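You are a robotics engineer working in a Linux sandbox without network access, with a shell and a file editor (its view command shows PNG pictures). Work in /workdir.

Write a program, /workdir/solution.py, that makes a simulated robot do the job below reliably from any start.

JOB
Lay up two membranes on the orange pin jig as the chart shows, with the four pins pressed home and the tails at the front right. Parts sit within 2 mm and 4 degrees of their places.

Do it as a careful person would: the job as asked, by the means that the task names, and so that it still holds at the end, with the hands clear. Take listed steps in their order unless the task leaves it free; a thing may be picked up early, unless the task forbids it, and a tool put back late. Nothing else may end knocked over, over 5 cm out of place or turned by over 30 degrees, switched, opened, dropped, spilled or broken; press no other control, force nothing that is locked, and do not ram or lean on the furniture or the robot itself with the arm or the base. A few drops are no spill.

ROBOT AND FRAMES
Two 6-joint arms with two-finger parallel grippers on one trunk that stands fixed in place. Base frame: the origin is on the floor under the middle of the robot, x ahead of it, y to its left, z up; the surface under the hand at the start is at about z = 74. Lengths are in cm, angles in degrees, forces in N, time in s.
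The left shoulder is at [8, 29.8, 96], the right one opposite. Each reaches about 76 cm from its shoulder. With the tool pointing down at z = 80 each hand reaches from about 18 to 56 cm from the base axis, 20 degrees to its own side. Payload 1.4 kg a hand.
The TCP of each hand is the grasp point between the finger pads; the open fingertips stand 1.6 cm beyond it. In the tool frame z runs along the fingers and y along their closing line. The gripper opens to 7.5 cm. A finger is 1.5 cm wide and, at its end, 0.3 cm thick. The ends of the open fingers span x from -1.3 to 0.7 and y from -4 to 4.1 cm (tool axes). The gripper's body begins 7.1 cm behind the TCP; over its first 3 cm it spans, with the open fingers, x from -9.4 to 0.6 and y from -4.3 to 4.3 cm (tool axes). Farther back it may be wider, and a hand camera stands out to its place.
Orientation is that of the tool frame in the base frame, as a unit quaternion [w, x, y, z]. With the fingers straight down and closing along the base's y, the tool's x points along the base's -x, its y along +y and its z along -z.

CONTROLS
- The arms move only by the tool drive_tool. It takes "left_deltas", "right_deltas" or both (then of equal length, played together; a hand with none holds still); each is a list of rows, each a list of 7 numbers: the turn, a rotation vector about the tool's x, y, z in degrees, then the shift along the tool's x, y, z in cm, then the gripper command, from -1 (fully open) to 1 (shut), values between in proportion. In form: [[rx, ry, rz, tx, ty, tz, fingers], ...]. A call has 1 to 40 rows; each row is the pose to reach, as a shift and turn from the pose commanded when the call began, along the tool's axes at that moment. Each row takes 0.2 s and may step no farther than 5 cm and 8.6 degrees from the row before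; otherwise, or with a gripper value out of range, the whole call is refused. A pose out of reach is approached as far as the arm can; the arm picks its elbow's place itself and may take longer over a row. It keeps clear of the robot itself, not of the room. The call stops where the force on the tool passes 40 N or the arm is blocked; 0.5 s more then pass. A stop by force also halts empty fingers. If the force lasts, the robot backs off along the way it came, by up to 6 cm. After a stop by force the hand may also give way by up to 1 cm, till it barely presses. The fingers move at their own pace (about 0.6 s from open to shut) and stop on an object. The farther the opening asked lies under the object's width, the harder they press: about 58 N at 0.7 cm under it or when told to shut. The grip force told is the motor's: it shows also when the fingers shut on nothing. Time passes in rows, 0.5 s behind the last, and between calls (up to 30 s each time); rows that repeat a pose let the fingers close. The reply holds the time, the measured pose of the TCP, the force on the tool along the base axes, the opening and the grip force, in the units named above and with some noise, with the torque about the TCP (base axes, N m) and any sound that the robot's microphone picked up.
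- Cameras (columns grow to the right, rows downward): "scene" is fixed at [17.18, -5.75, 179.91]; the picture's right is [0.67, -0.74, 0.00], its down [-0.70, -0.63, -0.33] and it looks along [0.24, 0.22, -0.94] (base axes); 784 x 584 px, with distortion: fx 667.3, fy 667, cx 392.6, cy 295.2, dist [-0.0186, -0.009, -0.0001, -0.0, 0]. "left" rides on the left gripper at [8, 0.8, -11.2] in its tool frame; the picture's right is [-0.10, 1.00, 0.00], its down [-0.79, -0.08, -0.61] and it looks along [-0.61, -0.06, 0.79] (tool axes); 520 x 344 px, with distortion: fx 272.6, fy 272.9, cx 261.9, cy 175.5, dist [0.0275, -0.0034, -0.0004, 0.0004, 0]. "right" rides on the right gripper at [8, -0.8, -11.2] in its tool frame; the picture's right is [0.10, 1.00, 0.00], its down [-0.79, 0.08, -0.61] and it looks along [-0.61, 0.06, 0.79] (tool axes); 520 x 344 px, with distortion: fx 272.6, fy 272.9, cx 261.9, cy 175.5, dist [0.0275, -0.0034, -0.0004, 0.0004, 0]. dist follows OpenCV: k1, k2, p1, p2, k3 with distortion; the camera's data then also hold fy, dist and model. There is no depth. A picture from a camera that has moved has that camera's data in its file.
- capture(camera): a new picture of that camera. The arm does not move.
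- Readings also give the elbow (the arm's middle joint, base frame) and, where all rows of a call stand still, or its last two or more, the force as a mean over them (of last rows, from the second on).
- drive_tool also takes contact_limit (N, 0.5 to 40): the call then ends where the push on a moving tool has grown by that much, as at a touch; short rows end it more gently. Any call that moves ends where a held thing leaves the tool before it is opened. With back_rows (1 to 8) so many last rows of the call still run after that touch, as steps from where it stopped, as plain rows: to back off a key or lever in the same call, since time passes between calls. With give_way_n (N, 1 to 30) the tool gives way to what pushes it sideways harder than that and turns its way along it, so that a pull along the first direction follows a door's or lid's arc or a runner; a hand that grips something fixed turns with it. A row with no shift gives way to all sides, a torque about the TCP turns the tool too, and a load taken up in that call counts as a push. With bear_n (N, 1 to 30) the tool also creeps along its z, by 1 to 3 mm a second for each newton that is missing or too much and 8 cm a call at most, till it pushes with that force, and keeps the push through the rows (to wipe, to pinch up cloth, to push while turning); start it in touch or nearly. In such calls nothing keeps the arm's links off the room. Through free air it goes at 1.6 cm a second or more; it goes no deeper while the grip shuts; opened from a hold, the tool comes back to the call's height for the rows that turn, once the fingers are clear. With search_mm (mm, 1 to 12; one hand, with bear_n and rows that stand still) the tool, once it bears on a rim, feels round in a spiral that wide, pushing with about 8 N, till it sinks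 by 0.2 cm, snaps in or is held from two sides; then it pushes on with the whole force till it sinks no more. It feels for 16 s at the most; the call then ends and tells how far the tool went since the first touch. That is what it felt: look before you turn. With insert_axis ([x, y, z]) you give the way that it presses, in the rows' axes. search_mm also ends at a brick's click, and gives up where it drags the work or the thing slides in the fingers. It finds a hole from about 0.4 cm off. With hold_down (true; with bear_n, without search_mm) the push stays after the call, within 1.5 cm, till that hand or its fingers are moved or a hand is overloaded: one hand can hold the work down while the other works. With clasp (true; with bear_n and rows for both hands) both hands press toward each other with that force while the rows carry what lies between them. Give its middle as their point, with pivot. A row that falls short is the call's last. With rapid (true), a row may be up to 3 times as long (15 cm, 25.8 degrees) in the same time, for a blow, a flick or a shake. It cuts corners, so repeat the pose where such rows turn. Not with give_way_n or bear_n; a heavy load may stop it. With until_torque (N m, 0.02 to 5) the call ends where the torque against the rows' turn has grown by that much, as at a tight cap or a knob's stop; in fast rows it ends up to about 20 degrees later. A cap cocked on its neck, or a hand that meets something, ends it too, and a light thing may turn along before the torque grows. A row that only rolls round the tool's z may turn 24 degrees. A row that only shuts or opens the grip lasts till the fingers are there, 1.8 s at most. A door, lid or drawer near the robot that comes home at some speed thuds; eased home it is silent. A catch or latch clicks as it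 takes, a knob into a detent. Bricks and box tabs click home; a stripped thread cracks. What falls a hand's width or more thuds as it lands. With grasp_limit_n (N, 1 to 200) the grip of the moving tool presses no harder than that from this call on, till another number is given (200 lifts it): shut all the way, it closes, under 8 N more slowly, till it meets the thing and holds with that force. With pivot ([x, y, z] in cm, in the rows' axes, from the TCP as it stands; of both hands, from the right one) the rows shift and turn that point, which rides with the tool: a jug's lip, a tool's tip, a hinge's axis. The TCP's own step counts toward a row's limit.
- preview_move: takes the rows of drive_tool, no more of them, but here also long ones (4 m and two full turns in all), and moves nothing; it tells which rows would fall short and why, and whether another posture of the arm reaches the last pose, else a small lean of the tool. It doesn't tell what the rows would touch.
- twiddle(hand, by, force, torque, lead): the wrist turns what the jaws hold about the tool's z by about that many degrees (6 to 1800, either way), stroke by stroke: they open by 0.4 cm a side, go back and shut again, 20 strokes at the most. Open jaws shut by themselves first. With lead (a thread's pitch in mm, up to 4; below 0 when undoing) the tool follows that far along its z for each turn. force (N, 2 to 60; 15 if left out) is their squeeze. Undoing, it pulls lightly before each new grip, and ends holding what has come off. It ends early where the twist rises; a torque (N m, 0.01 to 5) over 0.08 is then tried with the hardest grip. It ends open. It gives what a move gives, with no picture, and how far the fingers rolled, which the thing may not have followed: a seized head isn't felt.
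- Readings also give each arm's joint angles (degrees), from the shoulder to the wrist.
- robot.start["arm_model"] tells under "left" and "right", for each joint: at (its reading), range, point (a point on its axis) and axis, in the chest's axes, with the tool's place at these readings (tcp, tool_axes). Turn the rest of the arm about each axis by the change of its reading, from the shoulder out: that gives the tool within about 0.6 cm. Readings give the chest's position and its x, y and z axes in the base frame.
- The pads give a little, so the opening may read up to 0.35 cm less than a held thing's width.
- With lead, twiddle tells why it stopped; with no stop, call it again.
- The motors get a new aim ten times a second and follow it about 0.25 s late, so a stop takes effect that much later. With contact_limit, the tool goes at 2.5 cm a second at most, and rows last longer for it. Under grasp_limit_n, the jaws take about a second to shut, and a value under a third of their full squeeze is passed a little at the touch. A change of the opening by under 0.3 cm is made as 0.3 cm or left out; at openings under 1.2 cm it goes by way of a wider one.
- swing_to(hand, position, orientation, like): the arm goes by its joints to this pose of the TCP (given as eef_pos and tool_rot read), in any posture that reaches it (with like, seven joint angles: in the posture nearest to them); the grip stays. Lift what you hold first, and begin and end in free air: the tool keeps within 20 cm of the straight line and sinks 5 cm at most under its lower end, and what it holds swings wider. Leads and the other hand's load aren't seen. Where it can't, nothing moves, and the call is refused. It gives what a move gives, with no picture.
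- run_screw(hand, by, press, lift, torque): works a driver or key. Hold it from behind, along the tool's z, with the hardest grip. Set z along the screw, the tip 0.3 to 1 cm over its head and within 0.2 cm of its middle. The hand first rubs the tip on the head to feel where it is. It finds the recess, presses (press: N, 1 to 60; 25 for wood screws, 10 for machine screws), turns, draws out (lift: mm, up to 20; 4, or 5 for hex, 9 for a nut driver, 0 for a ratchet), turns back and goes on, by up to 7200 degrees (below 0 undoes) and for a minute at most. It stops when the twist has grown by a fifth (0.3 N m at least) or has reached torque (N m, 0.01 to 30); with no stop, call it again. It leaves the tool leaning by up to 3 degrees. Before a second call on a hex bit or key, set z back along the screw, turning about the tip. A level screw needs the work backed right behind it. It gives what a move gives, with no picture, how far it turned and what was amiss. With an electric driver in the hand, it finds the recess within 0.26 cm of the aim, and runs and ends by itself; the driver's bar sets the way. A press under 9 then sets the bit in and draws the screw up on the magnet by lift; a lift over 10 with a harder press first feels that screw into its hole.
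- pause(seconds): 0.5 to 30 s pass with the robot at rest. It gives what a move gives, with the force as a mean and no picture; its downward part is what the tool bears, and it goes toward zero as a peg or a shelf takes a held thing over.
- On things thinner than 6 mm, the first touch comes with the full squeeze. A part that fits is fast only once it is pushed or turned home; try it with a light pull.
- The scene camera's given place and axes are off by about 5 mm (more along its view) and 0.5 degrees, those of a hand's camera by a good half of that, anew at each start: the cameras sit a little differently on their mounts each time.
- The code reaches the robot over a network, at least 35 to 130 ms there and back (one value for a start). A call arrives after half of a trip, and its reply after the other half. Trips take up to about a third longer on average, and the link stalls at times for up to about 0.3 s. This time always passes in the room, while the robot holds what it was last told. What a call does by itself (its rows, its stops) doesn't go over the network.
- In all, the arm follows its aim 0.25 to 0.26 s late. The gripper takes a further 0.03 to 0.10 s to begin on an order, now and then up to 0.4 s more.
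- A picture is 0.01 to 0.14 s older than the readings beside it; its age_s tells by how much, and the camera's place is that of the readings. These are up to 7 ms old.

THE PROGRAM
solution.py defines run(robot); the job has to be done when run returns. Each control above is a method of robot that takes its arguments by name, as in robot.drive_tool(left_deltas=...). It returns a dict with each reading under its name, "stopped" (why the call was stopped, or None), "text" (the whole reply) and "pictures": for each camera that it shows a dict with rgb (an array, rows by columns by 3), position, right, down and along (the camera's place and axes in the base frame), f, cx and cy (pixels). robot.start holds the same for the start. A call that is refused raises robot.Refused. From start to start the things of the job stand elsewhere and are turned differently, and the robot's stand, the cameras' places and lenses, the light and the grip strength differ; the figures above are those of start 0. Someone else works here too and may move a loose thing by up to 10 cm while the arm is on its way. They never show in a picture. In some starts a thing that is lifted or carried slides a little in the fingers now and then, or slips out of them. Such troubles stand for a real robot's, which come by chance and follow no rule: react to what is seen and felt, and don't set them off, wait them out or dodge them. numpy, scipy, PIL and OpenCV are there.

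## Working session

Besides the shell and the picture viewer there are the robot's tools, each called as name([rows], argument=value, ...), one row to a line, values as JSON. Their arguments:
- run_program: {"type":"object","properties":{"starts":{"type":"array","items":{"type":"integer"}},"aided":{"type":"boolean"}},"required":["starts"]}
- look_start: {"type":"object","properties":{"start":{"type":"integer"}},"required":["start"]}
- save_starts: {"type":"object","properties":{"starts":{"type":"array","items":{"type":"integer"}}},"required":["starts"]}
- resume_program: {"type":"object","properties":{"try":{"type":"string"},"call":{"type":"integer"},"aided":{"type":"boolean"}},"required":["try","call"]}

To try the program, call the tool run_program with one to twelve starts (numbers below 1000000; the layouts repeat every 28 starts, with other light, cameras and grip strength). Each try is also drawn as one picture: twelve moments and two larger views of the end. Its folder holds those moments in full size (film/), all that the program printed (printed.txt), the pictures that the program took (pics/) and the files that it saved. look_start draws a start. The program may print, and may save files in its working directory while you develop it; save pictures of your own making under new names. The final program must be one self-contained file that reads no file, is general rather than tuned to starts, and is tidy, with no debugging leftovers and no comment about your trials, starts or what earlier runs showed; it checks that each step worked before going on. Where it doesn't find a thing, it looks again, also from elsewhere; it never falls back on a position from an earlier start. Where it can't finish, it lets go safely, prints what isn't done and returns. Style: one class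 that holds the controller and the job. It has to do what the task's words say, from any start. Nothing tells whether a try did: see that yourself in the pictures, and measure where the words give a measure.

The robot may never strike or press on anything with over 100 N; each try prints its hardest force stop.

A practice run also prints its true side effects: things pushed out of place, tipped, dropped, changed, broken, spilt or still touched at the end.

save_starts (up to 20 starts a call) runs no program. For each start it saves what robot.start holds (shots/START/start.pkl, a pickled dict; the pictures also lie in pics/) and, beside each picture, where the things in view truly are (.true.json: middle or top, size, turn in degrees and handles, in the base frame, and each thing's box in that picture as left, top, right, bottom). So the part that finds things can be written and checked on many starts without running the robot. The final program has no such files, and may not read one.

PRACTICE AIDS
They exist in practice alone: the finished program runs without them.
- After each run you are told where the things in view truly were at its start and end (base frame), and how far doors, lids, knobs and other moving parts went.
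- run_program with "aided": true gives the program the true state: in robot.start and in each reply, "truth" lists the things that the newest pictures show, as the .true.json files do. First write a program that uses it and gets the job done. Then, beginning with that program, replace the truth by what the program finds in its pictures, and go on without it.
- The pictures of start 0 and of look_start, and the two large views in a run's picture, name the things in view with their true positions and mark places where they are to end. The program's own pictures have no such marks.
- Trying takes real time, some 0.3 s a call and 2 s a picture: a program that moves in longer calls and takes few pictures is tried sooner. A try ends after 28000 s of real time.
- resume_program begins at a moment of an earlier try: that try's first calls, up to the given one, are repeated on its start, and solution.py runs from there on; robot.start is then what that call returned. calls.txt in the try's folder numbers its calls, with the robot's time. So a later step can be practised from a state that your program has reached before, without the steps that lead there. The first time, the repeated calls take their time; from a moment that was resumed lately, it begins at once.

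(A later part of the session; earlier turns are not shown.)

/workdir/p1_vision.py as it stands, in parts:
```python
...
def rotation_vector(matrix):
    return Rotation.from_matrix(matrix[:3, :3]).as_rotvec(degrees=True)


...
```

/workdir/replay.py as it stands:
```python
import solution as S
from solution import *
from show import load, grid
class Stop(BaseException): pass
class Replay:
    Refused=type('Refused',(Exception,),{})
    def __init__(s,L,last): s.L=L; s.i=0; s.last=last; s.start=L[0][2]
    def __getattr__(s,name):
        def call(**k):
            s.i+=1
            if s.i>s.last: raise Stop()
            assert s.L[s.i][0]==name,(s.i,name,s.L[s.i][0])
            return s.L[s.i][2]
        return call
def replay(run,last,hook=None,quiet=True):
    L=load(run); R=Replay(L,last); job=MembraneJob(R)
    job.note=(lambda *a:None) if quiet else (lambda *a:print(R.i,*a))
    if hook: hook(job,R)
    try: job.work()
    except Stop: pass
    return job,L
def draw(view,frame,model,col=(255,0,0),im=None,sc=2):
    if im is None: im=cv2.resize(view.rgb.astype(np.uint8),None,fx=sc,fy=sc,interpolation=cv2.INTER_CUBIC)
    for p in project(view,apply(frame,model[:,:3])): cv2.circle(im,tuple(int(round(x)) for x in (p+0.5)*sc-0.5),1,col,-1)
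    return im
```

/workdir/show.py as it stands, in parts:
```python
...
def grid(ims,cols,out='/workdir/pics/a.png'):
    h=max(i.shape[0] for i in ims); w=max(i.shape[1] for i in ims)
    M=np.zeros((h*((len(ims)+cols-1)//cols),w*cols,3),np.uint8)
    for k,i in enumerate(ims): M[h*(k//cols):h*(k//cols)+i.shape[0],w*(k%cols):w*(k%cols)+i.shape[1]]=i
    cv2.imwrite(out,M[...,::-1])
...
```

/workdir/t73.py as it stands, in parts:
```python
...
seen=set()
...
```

run_program(starts=[176,177,178,179,180,181,182,183,184,185,186,187], aided=true)

```text
start 176: the program ran to its end; ended at 355 s after 288 calls; force stops 0; side effects: none; picture: runs/063_start176/film.png
truly, at the start (base frame, cm): pin jig middle [43.5, -1.0, 74.6], turned -90.0 degrees; clear keypad film middle [34.3, 27.7, 76.0], turned -101.0 degrees; green keypad film middle [43.1, 26.1, 76.0], turned -101.0 degrees; white spacer film middle [52.3, 26.3, 76.0], turned -101.0 degrees; white spacer film middle [28.7, -26.7, 76.0], turned -93.0 degrees; clear keypad film middle [37.6, -29.0, 76.0], turned -93.0 degrees; green keypad film middle [46.6, -29.5, 76.0], turned -93.0 degrees; register pin middle [30.8, 8.0, 75.7], turned -91.0 degrees; register pin middle [30.7, 4.6, 75.7], turned -91.0 degrees; register pin middle [30.7, 1.2, 75.7], turned -91.0 degrees; register pin middle [30.7, -2.2, 75.7], turned -91.0 degrees; pin block middle [30.7, 2.9, 74.6], turned -91.0 degrees; film rest middle [37.7, -27.1, 75.0], turned -93.0 degrees; film rest middle [43.5, 27.9, 75.0], turned -101.0 degrees; lay-up chart middle [69.9, -0.6, 87.3], turned -88.0 degrees
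truly, at the end (base frame, cm): pin jig middle [43.5, -1.0, 74.6], turned -90.0 degrees; clear keypad film middle [47.7, -1.8, 75.4], turned -90.0 degrees; green keypad film middle [47.7, -1.7, 75.2], turned -90.0 degrees; white spacer film middle [47.6, 0.2, 75.3], turned -90.0 degrees; white spacer film middle [39.3, 0.2, 75.3], turned -90.0 degrees; clear keypad film middle [39.3, -1.7, 75.4], turned -90.0 degrees; green keypad film middle [39.2, -1.7, 75.2], turned -90.0 degrees; register pin middle [49.0, 8.1, 75.7], turned -74.0 degrees; register pin middle [40.6, 8.1, 75.7], turned -122.0 degrees; register pin middle [40.6, -7.7, 75.7], turned -65.0 degrees; register pin middle [49.0, -7.7, 75.7], turned -66.0 degrees; door lever middle [3.9, 67.2, 102.1], turned to -0.0 degrees (shut 0.0, open 40.0); film rest middle [37.7, -27.1, 75.0], turned -93.0 degrees; film rest middle [43.5, 27.9, 75.0], turned -101.0 degrees
truly, parts that move: door lever turns from 0 (shut) to 40 (open) degrees: -0 at the start, -0 to -0 on the way, -0 at the end

start 177: the program ran to its end; ended at 346 s after 274 calls; force stops 0; side effects: none; picture: runs/063_start177/film.png
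truly, at the start (base frame, cm): pin jig middle [51.5, 10.2, 74.6], turned -80.0 degrees; clear keypad film middle [38.5, 37.1, 76.0], turned -86.0 degrees; green keypad film middle [47.5, 37.7, 76.0], turned -86.0 degrees; white spacer film middle [56.4, 40.2, 76.0], turned -86.0 degrees; white spacer film middle [39.1, -19.0, 76.0], turned -87.0 degrees; clear keypad film middle [48.1, -20.4, 76.0], turned -87.0 degrees; green keypad film middle [57.1, -19.9, 76.0], turned -87.0 degrees; register pin middle [35.5, 5.4, 75.7], turned -92.0 degrees; register pin middle [35.4, 2.0, 75.7], turned -92.0 degrees; register pin middle [35.3, -1.4, 75.7], turned -92.0 degrees; register pin middle [35.2, -4.8, 75.7], turned -92.0 degrees; pin block middle [35.4, 0.3, 74.6], turned -92.0 degrees; film rest middle [48.0, -18.5, 75.0], turned -87.0 degrees; film rest middle [47.4, 39.6, 75.0], turned -86.0 degrees
truly, at the end (base frame, cm): pin jig middle [52.8, 9.8, 74.6], turned -80.0 degrees; clear keypad film middle [57.1, 9.8, 75.4], turned -80.0 degrees; green keypad film middle [57.1, 9.8, 75.2], turned -80.0 degrees; white spacer film middle [48.4, 10.3, 75.3], turned -80.0 degrees; white spacer film middle [56.8, 11.7, 75.3], turned -80.0 degrees; clear keypad film middle [48.8, 8.4, 75.4], turned -80.0 degrees; green keypad film middle [48.8, 8.3, 75.2], turned -80.0 degrees; register pin middle [59.4, 4.2, 75.7], turned -106.0 degrees; register pin middle [56.6, 19.7, 75.7], turned -103.0 degrees; register pin middle [48.3, 18.2, 75.7], turned -105.0 degrees; register pin middle [51.1, 2.7, 75.7], turned -117.0 degrees; film rest middle [47.4, 39.6, 75.0], turned -86.0 degrees; door lever middle [8.9, 77.2, 102.1], turned to -0.0 degrees (shut 0.0, open 40.0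); film rest middle [45.5, -19.1, 75.0], turned -87.0 degrees
truly, parts that move: door lever turns from 0 (shut) to 40 (open) degrees: -0 at the start, -0 to -0 on the way, -0 at the end

start 178: the program ran to its end; ended at 369 s after 281 calls; force stops 0; side effects: none; picture: runs/063_start178/film.png
truly, at the start (base frame, cm): pin jig middle [43.5, 14.0, 74.6], turned -90.0 degrees; clear keypad film middle [29.0, 45.5, 76.0], turned -103.0 degrees; green keypad film middle [37.8, 43.4, 76.0], turned -103.0 degrees; white spacer film middle [47.0, 43.2, 76.0], turned -103.0 degrees; white spacer film middle [37.0, -12.4, 76.0], turned -124.0 degrees; clear keypad film middle [43.4, -19.0, 76.0], turned -124.0 degrees; green keypad film middle [50.8, -24.1, 76.0], turned -124.0 degrees; register pin middle [30.0, 21.5, 75.7], turned -96.0 degrees; register pin middle [29.6, 18.1, 75.7], turned -96.0 degrees; register pin middle [29.2, 14.7, 75.7], turned -96.0 degrees; register pin middle [28.9, 11.4, 75.7], turned -96.0 degrees; pin block middle [29.4, 16.4, 74.6], turned -96.0 degrees; film rest middle [44.5, -17.5, 75.0], turned -124.0 degrees; film rest middle [38.2, 45.2, 75.0], turned -103.0 degrees; lay-up chart middle [68.7, 18.9, 87.3], turned -95.0 degrees
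truly, at the end (base frame, cm): pin jig middle [43.5, 14.0, 74.6], turned -90.0 degrees; clear keypad film middle [47.7, 13.2, 75.4], turned -90.0 degrees; green keypad film middle [47.7, 13.3, 75.2], turned -90.0 degrees; white spacer film middle [39.3, 15.2, 75.3], turned -90.0 degrees; white spacer film middle [47.7, 15.1, 75.3], turned -90.0 degrees; clear keypad film middle [39.3, 13.3, 75.4], turned -90.0 degrees; green keypad film middle [39.3, 13.3, 75.2], turned -90.0 degrees; register pin middle [49.0, 7.3, 75.7], turned -88.0 degrees; register pin middle [40.6, 23.1, 75.7], turned -65.0 degrees; register pin middle [40.6, 7.3, 75.7], turned -81.0 degrees; register pin middle [49.0, 23.1, 75.7], turned -66.0 degrees; film rest middle [38.2, 45.2, 75.0], turned -103.0 degrees; pin block middle [29.5, 16.4, 74.6], turned -96.0 degrees; film rest middle [44.5, -17.5, 75.0], turned -124.0 degrees; digital scale middle [59.8, -70.0, 96.9], turned -90.0 degrees

start 179: the program ran to its end; ended at 1118 s after 777 calls; force stops 0; side effects: none; picture: runs/063_start179/film.png
truly, at the start (base frame, cm): pin jig middle [43.5, 14.0, 74.6], turned -90.0 degrees; clear keypad film middle [28.2, 40.8, 76.0], turned -81.0 degrees; green keypad film middle [37.1, 42.3, 76.0], turned -81.0 degrees; white spacer film middle [45.7, 45.6, 76.0], turned -81.0 degrees; white spacer film middle [32.5, -10.6, 76.0], turned -116.0 degrees; clear keypad film middle [39.8, -16.3, 76.0], turned -116.0 degrees; green keypad film middle [47.9, -20.2, 76.0], turned -116.0 degrees; register pin middle [26.6, 23.0, 75.7], turned -90.0 degrees; register pin middle [26.6, 19.6, 75.7], turned -90.0 degrees; register pin middle [26.6, 16.2, 75.7], turned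 -90.0 degrees; register pin middle [26.6, 12.8, 75.7], turned -90.0 degrees; pin block middle [26.6, 17.9, 74.6], turned -90.0 degrees; film rest middle [40.6, -14.6, 75.0], turned -116.0 degrees; film rest middle [36.8, 44.2, 75.0], turned -81.0 degrees; lay-up chart middle [71.2, 22.9, 87.3], turned -92.0 degrees
truly, at the end (base frame, cm): pin jig middle [43.5, 14.0, 74.6], turned -90.0 degrees; clear keypad film middle [47.7, 13.2, 75.4], turned -90.0 degrees; green keypad film middle [47.7, 13.3, 75.2], turned -90.0 degrees; white spacer film middle [47.7, 15.2, 75.3], turned -90.0 degrees; white spacer film middle [39.4, 15.2, 75.3], turned -90.0 degrees; clear keypad film middle [39.3, 13.3, 75.4], turned -90.0 degrees; green keypad film middle [39.3, 13.3, 75.2], turned -90.0 degrees; register pin middle [40.6, 23.1, 75.7], turned -98.0 degrees; register pin middle [40.6, 7.3, 75.7], turned -66.0 degrees; register pin middle [49.0, 23.1, 75.7], turned -35.0 degrees; register pin middle [49.0, 7.3, 75.7], turned -48.0 degrees; film rest middle [36.8, 44.2, 75.0], turned -81.0 degrees; pin block middle [26.6, 17.9, 74.6], turned -90.0 degrees; film rest middle [40.6, -14.6, 75.0], turned -116.0 degrees
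truly, parts that move: door lever turns from 0 (shut) to 40 (open) degrees: -0 at the start, -0 to -0 on the way, -0 at the end

start 180: the program ran to its end; ended at 377 s after 278 calls; force stops 0; side effects: none; picture: runs/063_start180/film.png
truly, at the start (base frame, cm): pin jig middle [48.5, 4.0, 74.6], turned -90.0 degrees; clear keypad film middle [32.8, 30.9, 76.0], turned -91.0 degrees; green keypad film middle [41.8, 30.8, 76.0], turned -91.0 degrees; white spacer film middle [50.8, 32.6, 76.0], turned -91.0 degrees; white spacer film middle [34.7, -25.1, 76.0], turned -100.0 degrees; clear keypad film middle [43.3, -28.5, 76.0], turned -100.0 degrees; green keypad film middle [52.1, -30.1, 76.0], turned -100.0 degrees; register pin middle [31.5, 7.1, 75.7], turned -94.0 degrees; register pin middle [31.3, 3.7, 75.7], turned -94.0 degrees; register pin middle [31.1, 0.3, 75.7], turned -94.0 degrees; register pin middle [30.9, -3.1, 75.7], turned -94.0 degrees; pin block middle [31.2, 2.0, 74.6], turned -94.0 degrees; film rest middle [43.6, -26.7, 75.0], turned -100.0 degrees; film rest middle [41.8, 32.7, 75.0], turned -91.0 degrees
truly, at the end (base frame, cm): pin jig middle [48.6, 4.0, 74.6], turned -90.0 degrees; clear keypad film middle [52.8, 3.3, 75.4], turned -90.0 degrees; green keypad film middle [52.8, 3.3, 75.2], turned -90.0 degrees; white spacer film middle [52.9, 5.2, 75.3], turned -90.0 degrees; white spacer film middle [44.5, 5.2, 75.3], turned -90.0 degrees; clear keypad film middle [44.5, 3.4, 75.4], turned -90.0 degrees; green keypad film middle [44.4, 3.3, 75.2], turned -91.0 degrees; register pin middle [54.2, 13.1, 75.7], turned -70.0 degrees; register pin middle [54.1, -2.7, 75.7], turned -80.0 degrees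; register pin middle [45.8, 13.1, 75.7], turned -112.0 degrees; register pin middle [45.7, -2.7, 75.7], turned -63.0 degrees; film rest middle [41.8, 32.7, 75.0], turned -91.0 degrees; door lever middle [8.9, 72.2, 102.1], turned to -0.0 degrees (shut 0.0, open 40.0); film rest middle [43.6, -26.7, 75.0], turned -100.0 degrees
truly, parts that move: door lever turns from 0 (shut) to 40 (open) degrees: -0 at the start, -0 to -0 on the way, -0 at the end

start 181: the program ran to its end; ended at 360 s after 281 calls; force stops 0; side effects: none; picture: runs/063_start181/film.png
truly, at the start (base frame, cm): pin jig middle [48.5, 4.0, 74.6], turned -90.0 degrees; clear keypad film middle [39.0, 32.7, 76.0], turned -75.0 degrees; green keypad film middle [47.7, 35.0, 76.0], turned -75.0 degrees; white spacer film middle [55.9, 39.2, 76.0], turned -75.0 degrees; white spacer film middle [35.2, -30.6, 76.0], turned -71.0 degrees; clear keypad film middle [44.4, -29.5, 76.0], turned -71.0 degrees; green keypad film middle [52.9, -26.6, 76.0], turned -71.0 degrees; register pin middle [32.8, 11.4, 75.7], turned -82.0 degrees; register pin middle [33.3, 8.1, 75.7], turned -82.0 degrees; register pin middle [33.8, 4.7, 75.7], turned -82.0 degrees; register pin middle [34.2, 1.4, 75.7], turned -82.0 degrees; pin block middle [33.5, 6.4, 74.6], turned -82.0 degrees; film rest middle [43.7, -27.7, 75.0], turned -71.0 degrees; film rest middle [47.2, 36.9, 75.0], turned -75.0 degrees
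truly, at the end (base frame, cm): pin jig middle [48.6, 3.9, 74.6], turned -90.0 degrees; clear keypad film middle [52.8, 3.2, 75.4], turned -90.0 degrees; green keypad film middle [52.9, 3.2, 75.2], turned -90.0 degrees; white spacer film middle [52.8, 5.1, 75.3], turned -90.0 degrees; white spacer film middle [44.4, 5.1, 75.3], turned -90.0 degrees; clear keypad film middle [44.4, 3.2, 75.4], turned -90.0 degrees; green keypad film middle [44.3, 3.3, 75.2], turned -90.0 degrees; register pin middle [45.7, 13.0, 75.7], turned -115.0 degrees; register pin middle [54.1, 13.0, 75.7], turned -109.0 degrees; register pin middle [45.7, -2.8, 75.7], turned -52.0 degrees; register pin middle [54.1, -2.8, 75.7], turned -72.0 degrees; door lever middle [8.9, 72.2, 102.1], turned to -0.0 degrees (shut 0.0, open 40.0); film rest middle [47.2, 36.9, 75.0], turned -75.0 degrees; film rest middle [43.7, -27.7, 75.0], turned -71.0 degrees
truly, parts that move: door lever turns from 0 (shut) to 40 (open) degrees: -0 at the start, -0 to -0 on the way, -0 at the end

start 182: the program ran to its end; ended at 344 s after 274 calls; force stops 0; side effects: none; picture: runs/063_start182/film.png
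truly, at the start (base frame, cm): pin jig middle [43.5, 19.0, 74.6], turned -90.0 degrees; clear keypad film middle [35.3, 51.2, 76.0], turned -123.0 degrees; green keypad film middle [42.9, 46.3, 76.0], turned -123.0 degrees; white spacer film middle [51.5, 43.0, 76.0], turned -123.0 degrees; white spacer film middle [35.7, -6.4, 76.0], turned -102.0 degrees; clear keypad film middle [44.1, -10.1, 76.0], turned -102.0 degrees; green keypad film middle [52.9, -11.9, 76.0], turned -102.0 degrees; register pin middle [30.8, 29.1, 75.7], turned -98.0 degrees; register pin middle [30.3, 25.8, 75.7], turned -98.0 degrees; register pin middle [29.8, 22.4, 75.7], turned -98.0 degrees; register pin middle [29.3, 19.0, 75.7], turned -98.0 degrees; pin block middle [30.0, 24.1, 74.6], turned -98.0 degrees; film rest middle [43.9, 47.9, 75.0], turned -123.0 degrees; film rest middle [44.5, -8.2, 75.0], turned -102.0 degrees; digital scale middle [59.8, -65.0, 96.9], turned -90.0 degrees; lay-up chart middle [71.6, 22.1, 87.3], turned -89.0 degrees
truly, at the end (base frame, cm): pin jig middle [43.5, 19.0, 74.6], turned -90.0 degrees; clear keypad film middle [47.7, 18.3, 75.4], turned -90.0 degrees; green keypad film middle [47.7, 18.3, 75.2], turned -90.0 degrees; white spacer film middle [39.3, 20.2, 75.3], turned -90.0 degrees; white spacer film middle [47.7, 20.1, 75.3], turned -90.0 degrees; clear keypad film middle [39.3, 18.3, 75.4], turned -90.0 degrees; green keypad film middle [39.3, 18.2, 75.2], turned -90.0 degrees; register pin middle [49.0, 28.1, 75.7], turned -100.0 degrees; register pin middle [49.0, 12.3, 75.7], turned -97.0 degrees; register pin middle [40.6, 28.1, 75.7], turned -69.0 degrees; register pin middle [40.6, 12.3, 75.7], turned -84.0 degrees;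 film rest middle [43.9, 47.9, 75.0], turned -123.0 degrees; pin block middle [29.9, 24.0, 74.6], turned -99.0 degrees; digital scale tare button middle [51.2, -70.5, 97.9], slid to -0.0 (shut 0.0, open 0.2); digital scale middle [59.8, -65.0, 96.9], turned -90.0 degrees
truly, parts that move: digital scale tare button slides from 0 (shut) to 2 (open) mm: -0 at the start, -0 to -0 on the way, -0 at the end

start 183: the program ran to its end; ended at 368 s after 297 calls; force stops 0; side effects: none; picture: runs/063_start183/film.png
truly, at the start (base frame, cm): pin jig middle [48.5, 4.0, 74.6], turned -90.0 degrees; clear keypad film middle [44.9, 32.7, 76.0], turned -85.0 degrees; green keypad film middle [53.9, 33.5, 76.0], turned -85.0 degrees; white spacer film middle [62.7, 36.1, 76.0], turned -85.0 degrees; white spacer film middle [39.5, -27.3, 76.0], turned -71.0 degrees; clear keypad film middle [48.7, -26.3, 76.0], turned -71.0 degrees; green keypad film middle [57.2, -23.4, 76.0], turned -71.0 degrees; register pin middle [33.3, 0.5, 75.7], turned -101.0 degrees; register pin middle [32.7, -2.8, 75.7], turned -101.0 degrees; register pin middle [32.0, -6.2, 75.7], turned -101.0 degrees; register pin middle [31.4, -9.5, 75.7], turned -101.0 degrees; film rest middle [48.1, -24.5, 75.0], turned -71.0 degrees; pin block middle [32.4, -4.5, 74.6], turned -101.0 degrees; film rest middle [53.7, 35.4, 75.0], turned -85.0 degrees; lay-up chart middle [76.0, -2.0, 87.3], turned -93.0 degrees
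truly, at the end (base frame, cm): pin jig middle [49.5, 3.3, 74.6], turned -90.0 degrees; clear keypad film middle [53.7, 2.7, 75.4], turned -90.0 degrees; green keypad film middle [53.7, 2.6, 75.2], turned -90.0 degrees; white spacer film middle [53.7, 4.5, 75.3], turned -90.0 degrees; white spacer film middle [45.4, 4.5, 75.3], turned -90.0 degrees; clear keypad film middle [45.4, 2.6, 75.4], turned -90.0 degrees; green keypad film middle [45.4, 2.6, 75.2], turned -90.0 degrees; register pin middle [55.0, 12.4, 75.7], turned -101.0 degrees; register pin middle [55.1, -3.4, 75.7], turned -112.0 degrees; register pin middle [46.7, -3.4, 75.7], turned -68.0 degrees; register pin middle [46.6, 12.4, 75.7], turned -112.0 degrees; film rest middle [49.5, 35.0, 75.0], turned -85.0 degrees; film rest middle [48.1, -24.5, 75.0], turned -71.0 degrees

start 184: the program ran to its end; ended at 360 s after 287 calls; force stops 0; side effects: none; picture: runs/063_start184/film.png
truly, at the start (base frame, cm): pin jig middle [38.5, 9.0, 74.6], turned -90.0 degrees; clear keypad film middle [21.9, 37.1, 76.0], turned -96.0 degrees; green keypad film middle [30.9, 36.2, 76.0], turned -96.0 degrees; white spacer film middle [40.0, 37.2, 76.0], turned -96.0 degrees; white spacer film middle [24.1, -20.8, 76.0], turned -71.0 degrees; clear keypad film middle [33.2, -19.7, 76.0], turned -71.0 degrees; green keypad film middle [41.7, -16.8, 76.0], turned -71.0 degrees; register pin middle [22.2, 14.7, 75.7], turned -85.0 degrees; register pin middle [22.5, 11.3, 75.7], turned -85.0 degrees; register pin middle [22.8, 7.9, 75.7], turned -85.0 degrees; register pin middle [23.1, 4.5, 75.7], turned -85.0 degrees; film rest middle [32.6, -17.9, 75.0], turned -71.0 degrees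; film rest middle [31.1, 38.1, 75.0], turned -96.0 degrees; pin block middle [22.7, 9.6, 74.6], turned -85.0 degrees; lay-up chart middle [60.8, 15.3, 87.3], turned -90.0 degrees
truly, at the end (base frame, cm): pin jig middle [38.5, 9.0, 74.6], turned -90.0 degrees; clear keypad film middle [42.8, 8.3, 75.4], turned -90.0 degrees; green keypad film middle [42.7, 8.2, 75.2], turned -90.0 degrees; white spacer film middle [42.8, 10.2, 75.3], turned -90.0 degrees; white spacer film middle [34.3, 10.2, 75.3], turned -90.0 degrees; clear keypad film middle [34.4, 8.2, 75.4], turned -90.0 degrees; green keypad film middle [34.4, 8.3, 75.2], turned -90.0 degrees; register pin middle [35.6, 2.3, 75.7], turned -84.0 degrees; register pin middle [44.1, 18.1, 75.7], turned -26.0 degrees; register pin middle [35.7, 18.1, 75.7], turned -24.0 degrees; register pin middle [44.0, 2.3, 75.7], turned -34.0 degrees; film rest middle [31.1, 38.1, 75.0], turned -96.0 degrees; film rest middle [32.6, -17.9, 75.0], turned -71.0 degrees; door lever middle [-1.1, 77.2, 102.1], turned to -0.0 degrees (shut 0.0, open 40.0); pin block middle [22.6, 9.7, 74.6], turned -85.0 degrees; digital scale middle [54.8, -75.0, 96.9], turned -90.0 degrees
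truly, parts that move: door lever turns from 0 (shut) to 40 (open) degrees: -0 at the start, -0 to -0 on the way, -0 at the end

start 185: the program ran to its end; ended at 351 s after 282 calls; force stops 0; side effects: none; picture: runs/063_start185/film.png
truly, at the start (base frame, cm): pin jig middle [48.5, 4.0, 74.6], turned -90.0 degrees; clear keypad film middle [39.3, 31.9, 76.0], turned -86.0 degrees; green keypad film middle [48.2, 32.5, 76.0], turned -86.0 degrees; white spacer film middle [57.1, 35.1, 76.0], turned -86.0 degrees; white spacer film middle [32.7, -19.5, 76.0], turned -91.0 degrees; clear keypad film middle [41.6, -21.5, 76.0], turned -91.0 degrees; green keypad film middle [50.6, -21.6, 76.0], turned -91.0 degrees; register pin middle [31.5, 10.7, 75.7], turned -87.0 degrees; register pin middle [31.7, 7.3, 75.7], turned -87.0 degrees; register pin middle [31.9, 3.9, 75.7], turned -87.0 degrees; register pin middle [32.1, 0.5, 75.7], turned -87.0 degrees; pin block middle [31.8, 5.6, 74.6], turned -87.0 degrees; film rest middle [48.1, 34.4, 75.0], turned -86.0 degrees; film rest middle [41.7, -19.6, 75.0], turned -91.0 degrees
truly, at the end (base frame, cm): pin jig middle [48.5, 4.0, 74.6], turned -90.0 degrees; clear keypad film middle [52.7, 3.3, 75.4], turned -90.0 degrees; green keypad film middle [52.8, 3.3, 75.2], turned -90.0 degrees; white spacer film middle [44.3, 5.2, 75.3], turned -90.0 degrees; white spacer film middle [52.8, 5.3, 75.3], turned -90.0 degrees; clear keypad film middle [44.4, 3.4, 75.4], turned -90.0 degrees; green keypad film middle [44.4, 3.4, 75.2], turned -90.0 degrees; register pin middle [45.7, 13.1, 75.7], turned -102.0 degrees; register pin middle [54.1, 13.1, 75.7], turned -111.0 degrees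; register pin middle [45.6, -2.7, 75.7], turned -60.0 degrees; register pin middle [54.0, -2.7, 75.7], turned -92.0 degrees; film rest middle [48.1, 34.4, 75.0], turned -86.0 degrees; film rest middle [41.7, -19.6, 75.0], turned -91.0 degrees

start 186: the program ran to its end; ended at 390 s after 278 calls; force stops 0; side effects: none; picture: runs/063_start186/film.png
truly, at the start (base frame, cm): pin jig middle [43.5, 14.0, 74.6], turned -90.0 degrees; clear keypad film middle [34.4, 41.6, 76.0], turned -74.0 degrees; green keypad film middle [43.0, 44.1, 76.0], turned -74.0 degrees; white spacer film middle [51.2, 48.4, 76.0], turned -74.0 degrees; white spacer film middle [37.3, -11.0, 76.0], turned -102.0 degrees; clear keypad film middle [45.6, -14.8, 76.0], turned -102.0 degrees; green keypad film middle [54.4, -16.8, 76.0], turned -102.0 degrees; register pin middle [30.4, 18.9, 75.7], turned -102.0 degrees; register pin middle [29.7, 15.6, 75.7], turned -102.0 degrees; register pin middle [29.0, 12.2, 75.7], turned -102.0 degrees; register pin middle [28.3, 8.9, 75.7], turned -102.0 degrees; pin block middle [29.4, 13.9, 74.6], turned -102.0 degrees; film rest middle [42.5, 45.9, 75.0], turned -74.0 degrees; lay-up chart middle [70.5, 21.8, 87.3], turned -90.0 degrees; film rest middle [46.0, -13.0, 75.0], turned -102.0 degrees; digital scale middle [59.8, -70.0, 96.9], turned -90.0 degrees
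truly, at the end (base frame, cm): pin jig middle [43.5, 14.0, 74.6], turned -90.0 degrees; clear keypad film middle [47.7, 13.2, 75.4], turned -90.0 degrees; green keypad film middle [47.7, 13.2, 75.2], turned -90.0 degrees; white spacer film middle [47.8, 15.2, 75.3], turned -90.0 degrees; white spacer film middle [39.2, 15.1, 75.3], turned -90.0 degrees; clear keypad film middle [39.3, 13.3, 75.4], turned -90.0 degrees; green keypad film middle [39.3, 13.3, 75.2], turned -90.0 degrees; register pin middle [49.0, 23.1, 75.7], turned -102.0 degrees; register pin middle [49.0, 7.3, 75.7], turned -81.0 degrees; register pin middle [40.6, 23.1, 75.7], turned -59.0 degrees; register pin middle [40.6, 7.3, 75.7], turned -76.0 degrees; film rest middle [42.5, 45.9, 75.0], turned -74.0 degrees; pin block middle [29.4, 14.0, 74.6], turned -101.0 degrees; digital scale tare button middle [51.2, -75.5, 97.9], slid to -0.0 (shut 0.0, open 0.2); digital scale middle [59.8, -70.0, 96.9], turned -90.0 degrees
truly, parts that move: digital scale tare button slides from 0 (shut) to 2 (open) mm: -0 at the start, -0 to -0 on the way, -0 at the end

start 187: the program ran to its end; ended at 381 s after 325 calls; force stops 0; side effects: none; picture: runs/063_start187/film.png
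truly, at the start (base frame, cm): pin jig middle [48.5, 9.0, 74.6], turned -90.0 degrees; clear keypad film middle [41.1, 38.2, 76.0], turned -80.0 degrees; green keypad film middle [49.9, 39.8, 76.0], turned -80.0 degrees; white spacer film middle [58.5, 43.3, 76.0], turned -80.0 degrees; white spacer film middle [41.1, -21.7, 76.0], turned -91.0 degrees; clear keypad film middle [50.1, -23.7, 76.0], turned -91.0 degrees; green keypad film middle [59.1, -23.8, 76.0], turned -91.0 degrees; register pin middle [32.5, 18.6, 75.7], turned -84.0 degrees; register pin middle [32.9, 15.3, 75.7], turned -84.0 degrees; register pin middle [33.3, 11.9, 75.7], turned -84.0 degrees; register pin middle [33.6, 8.5, 75.7], turned -84.0 degrees; pin block middle [33.1, 13.6, 74.6], turned -84.0 degrees; film rest middle [50.1, -21.8, 75.0], turned -91.0 degrees; film rest middle [49.6, 41.7, 75.0], turned -80.0 degrees
truly, at the end (base frame, cm): pin jig middle [48.5, 9.0, 74.6], turned -90.0 degrees; clear keypad film middle [52.8, 8.3, 75.4], turned -90.0 degrees; green keypad film middle [52.7, 8.2, 75.2], turned -90.0 degrees; white spacer film middle [52.8, 10.2, 75.3], turned -90.0 degrees; white spacer film middle [44.3, 10.2, 75.3], turned -90.0 degrees; clear keypad film middle [44.3, 8.3, 75.4], turned -90.0 degrees; green keypad film middle [44.4, 8.3, 75.2], turned -90.0 degrees; register pin middle [54.0, 18.1, 75.7], turned -104.0 degrees; register pin middle [54.0, 2.3, 75.7], turned -114.0 degrees; register pin middle [45.6, 2.3, 75.7], turned -115.0 degrees; register pin middle [45.6, 18.1, 75.7], turned -108.0 degrees; film rest middle [47.2, 41.1, 75.0], turned -80.0 degrees; film rest middle [47.4, -22.3, 75.0], turned -91.0 degrees; pin block middle [33.0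, 13.9, 74.6], turned -84.0 degrees
```

```bash
cd /workdir; python3 chk.py 63 | cut -c1-260 | head -60; grep -vE "measure (left|right)|load |holes|over bush|pecked" runs/063_start179/out.txt | cut -c1-170 | head -220
```

```text
063_start176 286 cpu 48 pecks 5 plans 6 
063_start177 272 cpu 58 pecks 5 plans 6 145:ease-rest
063_start178 279 cpu 57 pecks 6 plans 6 
063_start179 775 cpu 189 pecks 5 plans 19 151:mf 155:mf 159:mf 186:mf 194:mf 199:mf 224:mf 228:mf 232:mf 261:mf 265:mf 290:mf 294:mf 304:mf 330:mf 334:mf 338:mf 363:mf 400:mf 404:mf 408:mf 433:mf 437:mf 466:mf 470:mf 478:mf 512:mf 525:mf 559:mf 566:mf
063_start180 276 cpu 63 pecks 8 plans 6 
063_start181 279 cpu 47 pecks 6 plans 6 
063_start182 272 cpu 62 pecks 5 plans 6 
063_start183 295 cpu 47 pecks 4 plans 6 186:ease-rest 199:ease-rest
063_start184 285 cpu 62 pecks 5 plans 7 213:oor 215:oor
063_start185 280 cpu 44 pecks 4 plans 6 
063_start186 276 cpu 99 pecks 5 plans 6 
063_start187 323 cpu 52 pecks 7 plans 6 160:ease-rest 220:ease-rest
3 survey jig (np.float64(1.0), np.float64(1.0), array([43.41, 13.74, 74.36]), -89.7281132187009)
3 survey white (np.float64(1.0), np.float64(1.0), array([ 32.43, -10.63,  76.14]), -115.02606160265285)
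3 survey white (np.float64(0.95), np.float64(1.0), array([45.33, 45.27, 75.29]), -80.79032479769916)
3 survey green (np.float64(0.99), np.float64(1.0), array([ 48.68, -18.51,  75.66]), -115.26901371460346)
3 survey green (np.float64(0.57), np.float64(1.0), array([36.56, 43.79, 75.2 ]), -81.1936324040007)
3 survey clear (np.float64(0.97), np.float64(1.0), array([ 40.49, -14.48,  76.07]), -115.09715472122527)
3 survey clear (np.float64(0.65), np.float64(1.0), array([27.64, 42.26, 75.59]), -80.50380947129868)
3 survey block (np.float64(0.97), np.float64(1.0), array([26.35, 17.65, 75.36]), -89.91243538825408)
5 survey green (np.float64(0.33), np.float64(1.0), array([59.8 ,  8.35, 77.49]), -86.8028102087648)
7 survey green (np.float64(0.3), np.float64(0.95), array([59.7 ,  7.51, 77.98]), -91.35378790973981)
10 survey green None
12 survey green None
15 survey green (np.float64(0.95), np.float64(0.99), array([35.12, 45.07, 75.67]), -77.44936152434528)
21 pin plan 0 block left 10 1.7 0.7
29 approached 3 -0.06 0.04 [-0.17  0.27  0.02] False [-2.5, 2.3, 0.7]
31 pin [0.2  0.01 2.93] [-0.17 -0.   -0.99] 0.65
   # 44 drive_tool ['the left tool went since the first touch: [-0.01, 0.0, -0.65]', 'heard: snap', 'stopped in row 10 (left hand): it sank and bears again, or is held fr
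45 pressed True [ 0.01  0.   -1.03]
47 pin plan 1 block left 10 5.1 1.1
54 approached 2 -0.05 0.07 [ 0.78 -0.6   0.16] False [0.1, 0.4, 1.7]
56 pin [ 0.22 -0.04  2.98] [-0.17 -0.02 -0.98] 0.65
   # 75 drive_tool ['the left tool went since the first touch: [0.0, 0.0, -0.56]', 'heard: snap', 'stopped in row 10 (left hand): it sank and bears again, or is held from
76 pressed True [-0.02 -0.02 -0.95]
78 pin plan 2 block left 0 -5.1 0.7
85 approached 2 0.11 0.01 [ 0.17  0.13 -0.14] False [0.2, -0.3, 1.8]
87 pin [0.01 0.   3.17] [ 0. -0. -1.] 0.65
   # 106 drive_tool ['the left tool went since the first touch: [-0.01, 0.0, -0.64]', 'heard: snap', 'stopped in row 10 (left hand): it sank and bears again, or is held f
107 pressed True [ 0.   -0.03 -0.98]
109 pin plan 3 block left 10 -1.7 0.8
116 approached 2 0.06 0.05 [-0.51 -0.28  0.35] False [-0.6, -1.4, 1.3]
118 pin [ 0.23 -0.04  3.09] [-0.18  0.01 -0.98] 0.65
   # 133 drive_tool ['the left tool went since the first touch: [0.01, 0.0, -0.64]', 'heard: snap', 'stopped in row 10 (left hand): it sank and bears again, or is held fr
134 pressed True [ 0.01  0.02 -1.04]
136 film plan green left 1 (0, 0.85, 0, 0, 0, False) False 0.0
145 approached 3 -0.11 0.08 [-0.    0.17  0.11] False [-3.8, -0.8, 1.0]
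151 measure failed left jig (np.float64(0.36585365853658536), np.int64(30))
155 measure failed left jig (np.float64(0.6470588235294118), np.int64(66))
159 measure failed left jig None
172 film plan green left 1 (0, 0.85, 0, 0, 0, False) True 0.0
178 approached 2 -0.05 0.13 [-0.03 -0.33  0.3 ] False [0.7, -0.5, 2.1]
186 measure failed left jig (np.float64(0.689922480620155), np.int64(89))
194 measure failed left jig (np.float64(0.6237623762376238), np.int64(63))
199 measure failed left jig (np.float64(0.5432098765432098), np.int64(44))
212 film plan green left 1 (0, 0.85, 0, 0, 0, False) True 0.0
218 approached 2 0.13 0.14 [-0.25 -0.11  0.42] False [0.2, 0.4, 2.6]
224 measure failed left jig (np.float64(0.5679012345679012), np.int64(46))
228 measure failed left jig (np.float64(0.7073170731707317), np.int64(87))
232 measure failed left jig None
245 film plan green left 1 (0, 0.85, 0, 0, 0, False) True 0.0
251 approached 2 -0.07 0.13 [-0.44 -0.11  0.3 ] False [-0.4, -0.8, 3.2]
261 measure failed left jig None
265 measure failed left jig (np.float64(0.5432098765432098), np.int64(44))
278 film plan green left 1 (0, 0.85, 0, 0, 0, False) True 0.0
284 approached 2 0.13 0.06 [-0.28 -0.03  0.04] False [-1.0, 0.3, 2.4]
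290 measure failed left jig (np.float64(0.7154471544715447), np.int64(88))
294 measure failed left jig (np.float64(0.6435643564356436), np.int64(65))
304 measure failed left jig (np.float64(0.6715328467153284), np.int64(92))
318 film plan green left 1 (0, 0.85, 0, 0, 0, False) True 0.0
324 approached 2 0.10 0.06 [-0.04 -0.12  0.46] False [0.6, 0.3, 0.7]
330 measure failed left jig (np.float64(0.5555555555555556), np.int64(45))
334 measure failed left jig (np.float64(0.37349397590361444), np.int64(31))
338 measure failed left jig (np.float64(0.6470588235294118), np.int64(66))
351 film plan green left 1 (0, 0.85, 0, 0, 0, False) True 0.0
357 approached 2 0.01 0.08 [0.07 0.05 0.21] False [-2.3, -0.3, 0.9]
363 measure failed left jig (np.float64(0.7213114754098361), np.int64(88))
384 film plan green left 1 (0, 0.85, 0, 0, 0, False) True 0.0
394 approached 4 -0.13 0.06 [0.19 0.47 0.22] False [-0.6, 0.0, -0.3]
400 measure failed left jig (np.float64(0.5476190476190477), np.int64(46))
404 measure failed left jig (np.float64(0.5432098765432098), np.int64(44))
408 measure failed left jig None
421 film plan green left 1 (0, 0.85, 0, 0, 0, False) True 0.0
427 approached 2 -0.05 0.13 [ 0.26 -0.28  0.3 ] False [-2.3, -1.1, 2.1]
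433 measure failed left jig (np.float64(0.7295081967213115), np.int64(89))
437 measure failed left jig (np.float64(0.7073170731707317), np.int64(87))
454 film plan green left 1 (0, 0.85, 0, 0, 0, False) True 0.0
460 approached 2 0.01 0.08 [-0.09 -0.06  0.23] False [-0.6, 0.2, 1.3]
466 measure failed left jig (np.float64(0.5375), np.int64(43))
470 measure failed left jig None
478 measure failed left jig None
492 film plan green left 1 (0, 0.85, 0, 0, 0, False) True 0.0
498 approached 2 0.07 0.09 [0.27 0.03 0.15] False [-0.3, -0.3, 2.5]
512 measure failed left jig None
525 measure failed left jig (np.float64(0.37349397590361444), np.int64(31))
539 film plan green left 1 (0, 0.85, 0, 0, 0, False) True 0.0
545 approached 2 0.09 0.17 [-0.05 -0.15  0.13] False [-1.3, -0.5, 1.5]
559 measure failed left jig (np.float64(0.6288659793814433), np.int64(61))
566 measure failed left jig (np.float64(0.6934306569343066), np.int64(95))
   # 569 drive_tool ['stopped in row 18 (left hand): the held thing left the tool; the commanded pose is now the measured one']
569 slipped green 4.4 [47.73 15.53 81.46]
572 laid green fit 0.51 [ 0.29 -0.41  0.43] 1.16 None []
574 laid green fit 0.51 [ 0.37 -0.67  0.31] 1.32 None []
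576 laid green fit 0.52 [ 0.19 -0.32 -0.22] 1.17 None []
578 film plan green left 1 (0, 0.0, 0, 0, 0, True) True 2.0
586 approached 3 -0.03 0.08 [0.04 0.02 0.1 ] False [-4.7, 3.5, -0.8]
602 laid green fit 0.93 [ 0.08 -0.08 -0.07] 1.79 None 
602 film plan green right 0 (0, 0.85, 180, 28, 0, False) False 2.8
609 approached 2 -0.09 0.16 [-0.16  0.18 -0.22] False [-0.4, -0.1, 1.2]
632 laid green fit 0.93 [ 0.12 -0.18 -0.1 ] 1.63 None 
632 film plan white left 1 (0, 0.85, 0, 0, 0, False) False 0.0
638 approached 2 0.04 0.16 [ 0.57 -0.29  0.15] False [-4.2, -0.6, 1.5]
666 film plan white left 1 (0, 0.85, 0, 0, 0, False) True 0.0
672 approached 2 0.01 0.10 [-0.01  0.07  0.1 ] False [-0.3, -1.2, 1.8]
680 measure failed left jig None
697 laid white fit 0.93 [ 0.04 -0.09  0.01] inf None 
697 film plan white left 0 (0, 0.85, 0, 10, 0, False) False 1.7
705 approached 3 0.13 0.10 [-0.04 -0.11 -0.1 ] False [-0.2, 0.2, 2.2]
720 laid white fit 0.95 [ 0.04 -0.04 -0.  ] inf None 
720 film plan clear left 1 (0, 0.85, 0, 0, 0, False) False 0.0
726 approached 2 -0.04 0.12 [ 0.17 -0.23  0.1 ] False [0.0, -0.3, 2.9]
745 laid clear fit 0.80 [ 0.1  -0.09  0.09] 1.53 None 
745 film plan clear right 0 (0, 0.85, 180, 28, 0, False) False 2.8
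752 approached 2 -0.06 0.16 [-0.22  0.18 -0.17] False [3.8, 0.2, -0.5]
775 laid clear fit 0.86 [ 0.16 -0.08  0.17] 1.60 None 
Done: both membranes are laid up.
cpu 189
```

```bash
cd /workdir; awk '$1>=134 && $1<=200' runs/063_start179/out.txt | cut -c1-230; cat > t91.py <<'E'
from replay import *
import pickle,sys
run,last=sys.argv[1],int(sys.argv[2]); want=list(map(int,sys.argv[3:]))
calls=[]
f0=S.find
def hook(job,R):
    def f(view,kind,*a,**k):
        r=f0(view,kind,*a,**k)
        if kind=='jig' and R.i in want: calls.append((R.i,view.__class__(**{x:(y.copy() if hasattr(y,'copy') else y) for x,y in vars(view).items()}),a,r))
        return r
    S.find=f
replay(run,last,hook)
pickle.dump(calls,open('t91.pkl','wb'))
ims=[]
for i,view,a,r in calls:
    exp=inv(view.pose)@a[0]
    print(i,a[4:],r and (round(r.fit,2),r.hit.sum(),r.seen.sum(),round(r.score),np.array(r.share),(inv(exp)@r.frame)[:3,3],rotation_vector(inv(exp)@r.frame)))
    if not ims or ims[-1][0]!=i:
        im=draw(view,exp,a[3],(0,0,255))
        im[cv2.resize(view.hidden,None,fx=2,fy=2)>0]//=2
        if r: draw(view,r.frame,a[3],(0,255,255),im)
        ims.append((i,im))
grid([x[1] for x in ims],2)
E
python3 t91.py 63_179 200 151 155 186 194
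```

```text
134 measure left jig fit 1.00 n 232 [1. 1. 1. 0.] tilt 0.2 d [0.   0.   0.07] moved [-0.08 -0.01  0.  ] 0.0 at [43.39 13.65 75.2 ] -90
134 pressed True [ 0.01  0.02 -1.04]
136 film plan green left 1 (0, 0.85, 0, 0, 0, False) False 0.0
139 measure left green fit 1.00 n 221 [1. 1. 1. 0.] tilt 1.2 d [0. 0. 0.] moved [ 1.69  0.62 -0.01] -3.4 at [36.09 43.55 76.04] -81
141 measure left green fit 1.00 n 209 [0.99 1.   1.   0.  ] tilt 1.3 d [0. 0. 0.] moved [-0.18  0.18  0.  ] -0.1 at [36.24 43.75 76.04] -81
143 measure left green fit 0.99 n 199 [0.97 1.   1.   0.  ] tilt 1.5 d [0. 0. 0.] moved [-0.    0.08  0.01] 0.0 at [36.32 43.77 76.04] -81
145 measure left green fit 0.99 n 197 [0.96 1.   1.   0.  ] tilt 1.6 d [0. 0. 0.] moved [0.03 0.01 0.  ] -0.0 at [36.33 43.74 76.04] -81
145 approached 3 -0.11 0.08 [-0.    0.17  0.11] False [-3.8, -0.8, 1.0]
147 load green fit 1.00 [1. 1. 1. 0.] [-0.08 -0.01  0.03] [ 0.69 -0.14  0.05]
151 load green fit 0.95 [0.95 0.94 1.   0.  ] [0. 0. 0.] [ 0.03  0.   -0.  ]
151 measure failed left jig (np.float64(0.36585365853658536), np.int64(30))
153 load green fit 0.95 [0.92 0.97 0.88 0.  ] [ 0.   -0.   -0.01] [-0.28  0.06 -0.03]
153 measure left jig fit 1.00 n 161 [1. 1. 1. 0.] tilt 0.1 d [ 0.    0.   -0.09] moved [-0.19  0.09  0.  ] 0.2 at [43.48 13.84 75.2 ] -90
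155 load green fit 0.96 [0.97 0.94 1.   0.  ] [0.   0.   0.01] [ 0.43 -0.09  0.02]
155 measure failed left jig (np.float64(0.6470588235294118), np.int64(66))
157 load green fit 0.94 [0.95 0.94 0.94 0.  ] [-0. -0. -0.] [-0.48  0.07 -0.03]
157 measure left jig fit 1.00 n 153 [1. 1. 1. 0.] tilt 0.0 d [ 0.    0.   -0.01] moved [ 0.01 -0.05  0.  ] -0.0 at [43.43 13.83 75.2 ] -90
159 load green fit 0.96 [1.   0.94 1.   0.  ] [ 0. -0. -0.] [ 0.62 -0.07  0.01]
159 measure failed left jig None
161 load green fit 0.94 [0.92 0.95 0.88 0.  ] [-0.  0. -0.] [-0.52  0.08  0.01]
161 measure left jig fit 1.00 n 161 [1. 1. 1. 0.] tilt 0.0 d [ 0.    0.   -0.01] moved [-0.    0.01  0.  ] 0.0 at [43.44 13.84 75.2 ] -90
164 load green fit 1.00 [1. 1. 1. 0.] [-0.   -0.    0.01] [0.07 0.01 0.  ]
166 load green fit 1.00 [1. 1. 1. 0.] [-0.  0.  0.] [ 0.08 -0.02  0.01]
172 measure left white fit 1.00 n 209 [1. 1. 1. 0.] tilt 1.3 d [-0.    0.    0.25] moved [0.08 0.24 0.01] 0.7 at [45.47 45.11 76.05] -80
172 measure left green fit 1.00 n 243 [1. 1. 1. 0.] tilt 0.2 d [0. 0. 0.] moved [0.28 0.32 0.93] 0.6 at [36.65 43.65 76.13] -80
172 film plan green left 1 (0, 0.85, 0, 0, 0, False) True 0.0
174 measure left white fit 1.00 n 146 [1. 1. 1. 0.] tilt 1.1 d [ 0.    0.   -0.14] moved [-0.02 -0.31  0.  ] -0.5 at [45.15 45.08 76.05] -81
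174 measure left green fit 1.00 n 204 [1. 1. 1. 0.] tilt 0.5 d [0. 0. 0.] moved [-0.11 -0.32  0.  ] -0.8 at [36.32 43.7  76.13] -81
176 measure left white fit 1.00 n 132 [1. 1. 0. 0.] tilt 0.4 d [0.   0.   0.04] moved [-0.2   0.02  0.  ] 0.1 at [45.14 45.28 76.05] -81
176 measure left green fit 0.99 n 208 [0.97 1.   1.   0.  ] tilt 0.2 d [0. 0. 0.] moved [-0.17  0.02 -0.05] 0.1 at [36.31 43.87 76.08] -81
178 measure left white fit 1.00 n 115 [1. 1. 0. 0.] tilt 0.1 d [0.   0.   0.01] moved [-0.06  0.01  0.  ] 0.1 at [45.14 45.35 76.05] -81
178 measure left green fit 0.98 n 197 [0.93 1.   1.   0.  ] tilt 0.4 d [0. 0. 0.] moved [-0.06 -0.    0.05] 0.1 at [36.3  43.93 76.13] -81
178 approached 2 -0.05 0.13 [-0.03 -0.33  0.3 ] False [0.7, -0.5, 2.1]
180 load green fit 1.00 [1. 1. 1. 0.] [ 0.02 -0.01  0.02] [-0.02 -0.14 -0.34]
184 load green fit 0.96 [0.97 0.96 0.94 0.  ] [ 0.  0. -0.] [ 0.07 -0.06  0.01]
184 measure left jig fit 0.79 n 108 [0.92 1.   0.   0.  ] tilt 1.4 d [-0.    0.   -0.28] moved [-5.73 -0.31  0.  ] -0.5 at [43.1  19.56 75.2 ] -90
184 holes [5.74 0.3  4.46 5.74 0.4  4.53]
186 load green fit 0.94 [0.97 0.94 0.88 0.  ] [-0.   -0.   -0.01] [-0.06  0.18 -0.03]
186 measure failed left jig (np.float64(0.689922480620155), np.int64(89))
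188 load green fit 0.95 [0.92 0.97 0.88 0.  ] [0. 0. 0.] [-0.08 -0.11  0.02]
188 measure left jig fit 1.00 n 119 [1. 1. 1. 0.] tilt 0.3 d [0.   0.   0.22] moved [5.64 0.47 0.  ] 0.7 at [43.55 13.92 75.2 ] -90
190 load green fit 0.96 [0.97 0.96 0.94 0.  ] [-0.  0.  0.] [-0.07 -0.03  0.  ]
190 measure left jig fit 0.77 n 114 [1.   0.78 0.12 0.  ] tilt 0.1 d [ 0.    0.   -0.19] moved [-3.59 -0.38  0.  ] -0.9 at [43.14 17.5  75.2 ] -90
190 holes [3.25 0.09 4.62 3.24 0.55 4.57]
192 load green fit 0.98 [1.   0.98 0.94 0.  ] [-0.    0.    0.01] [-0.04  0.06  0.01]
192 measure left jig fit 0.81 n 111 [1.   0.64 1.   0.  ] tilt 0.1 d [ 0.   -0.   -0.05] moved [3.7  0.02 0.  ] 0.3 at [43.13 13.81 75.2 ] -90
192 holes [-3.53  0.02  2.48 -3.53 -0.12  2.5 ]
194 load green fit 0.96 [1.   0.95 0.94 0.  ] [-0. -0. -0.] [ 0.26  0.02 -0.  ]
194 measure failed left jig (np.float64(0.6237623762376238), np.int64(63))
197 load green fit 0.96 [1.   0.96 0.81 0.  ] [-0.   -0.   -0.01] [-0.17  0.09 -0.03]
197 measure left jig fit 1.00 n 157 [1. 1. 1. 0.] tilt 0.5 d [0.   0.   0.21] moved [-0.02  0.32  0.  ] 0.5 at [43.45 13.83 75.2 ] -90
199 load green fit 0.97 [0.97 0.96 1.   0.  ] [0.   0.   0.01] [ 0.24 -0.19  0.02]
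199 measure failed left jig (np.float64(0.5432098765432098), np.int64(44))
151 (0, False, True) None
151 (5, False, True) (np.float64(0.37), np.int64(30), np.int64(82), -82, array([0.42, 0.61, 0.12, 0.  ]), array([-11.6 ,   0.72,  -1.76]), array([-9.93,  0.9 , -0.08]))
155 (0, False, True) (np.float64(0.56), np.int64(46), np.int64(82), -45, array([0.71, 1.  , 0.04, 0.  ]), array([-11.45,  -0.17,   0.17]), array([ 0.33,  0.42, -0.55]))
155 (5, False, True) (np.float64(0.65), np.int64(66), np.int64(102), -27, array([0.75, 1.  , 0.  , 0.  ]), array([-9.56, -0.18,  0.16]), array([ 0.35,  0.38, -0.51]))
186 (0, False, True) None
186 (5, False, True) (np.float64(0.69), np.int64(89), np.int64(129), 47, array([0.59, 1.  , 0.74, 0.  ]), array([ 5.74,  8.69, -0.24]), array([-0.64, -0.47,  0.56]))
194 (0, True, True) (np.float64(0.52), np.int64(42), np.int64(80), -67, array([0.71, 0.9 , 0.  , 0.  ]), array([-11.38,   0.02,  -0.02]), array([-0.  ,  0.02, -0.08]))
194 (5, True, True) (np.float64(0.62), np.int64(63), np.int64(101), -46, array([0.73, 0.95, 0.  , 0.  ]), array([-9.47,  0.03, -0.01]), array([-0.01,  0.21, -0.18]))
```

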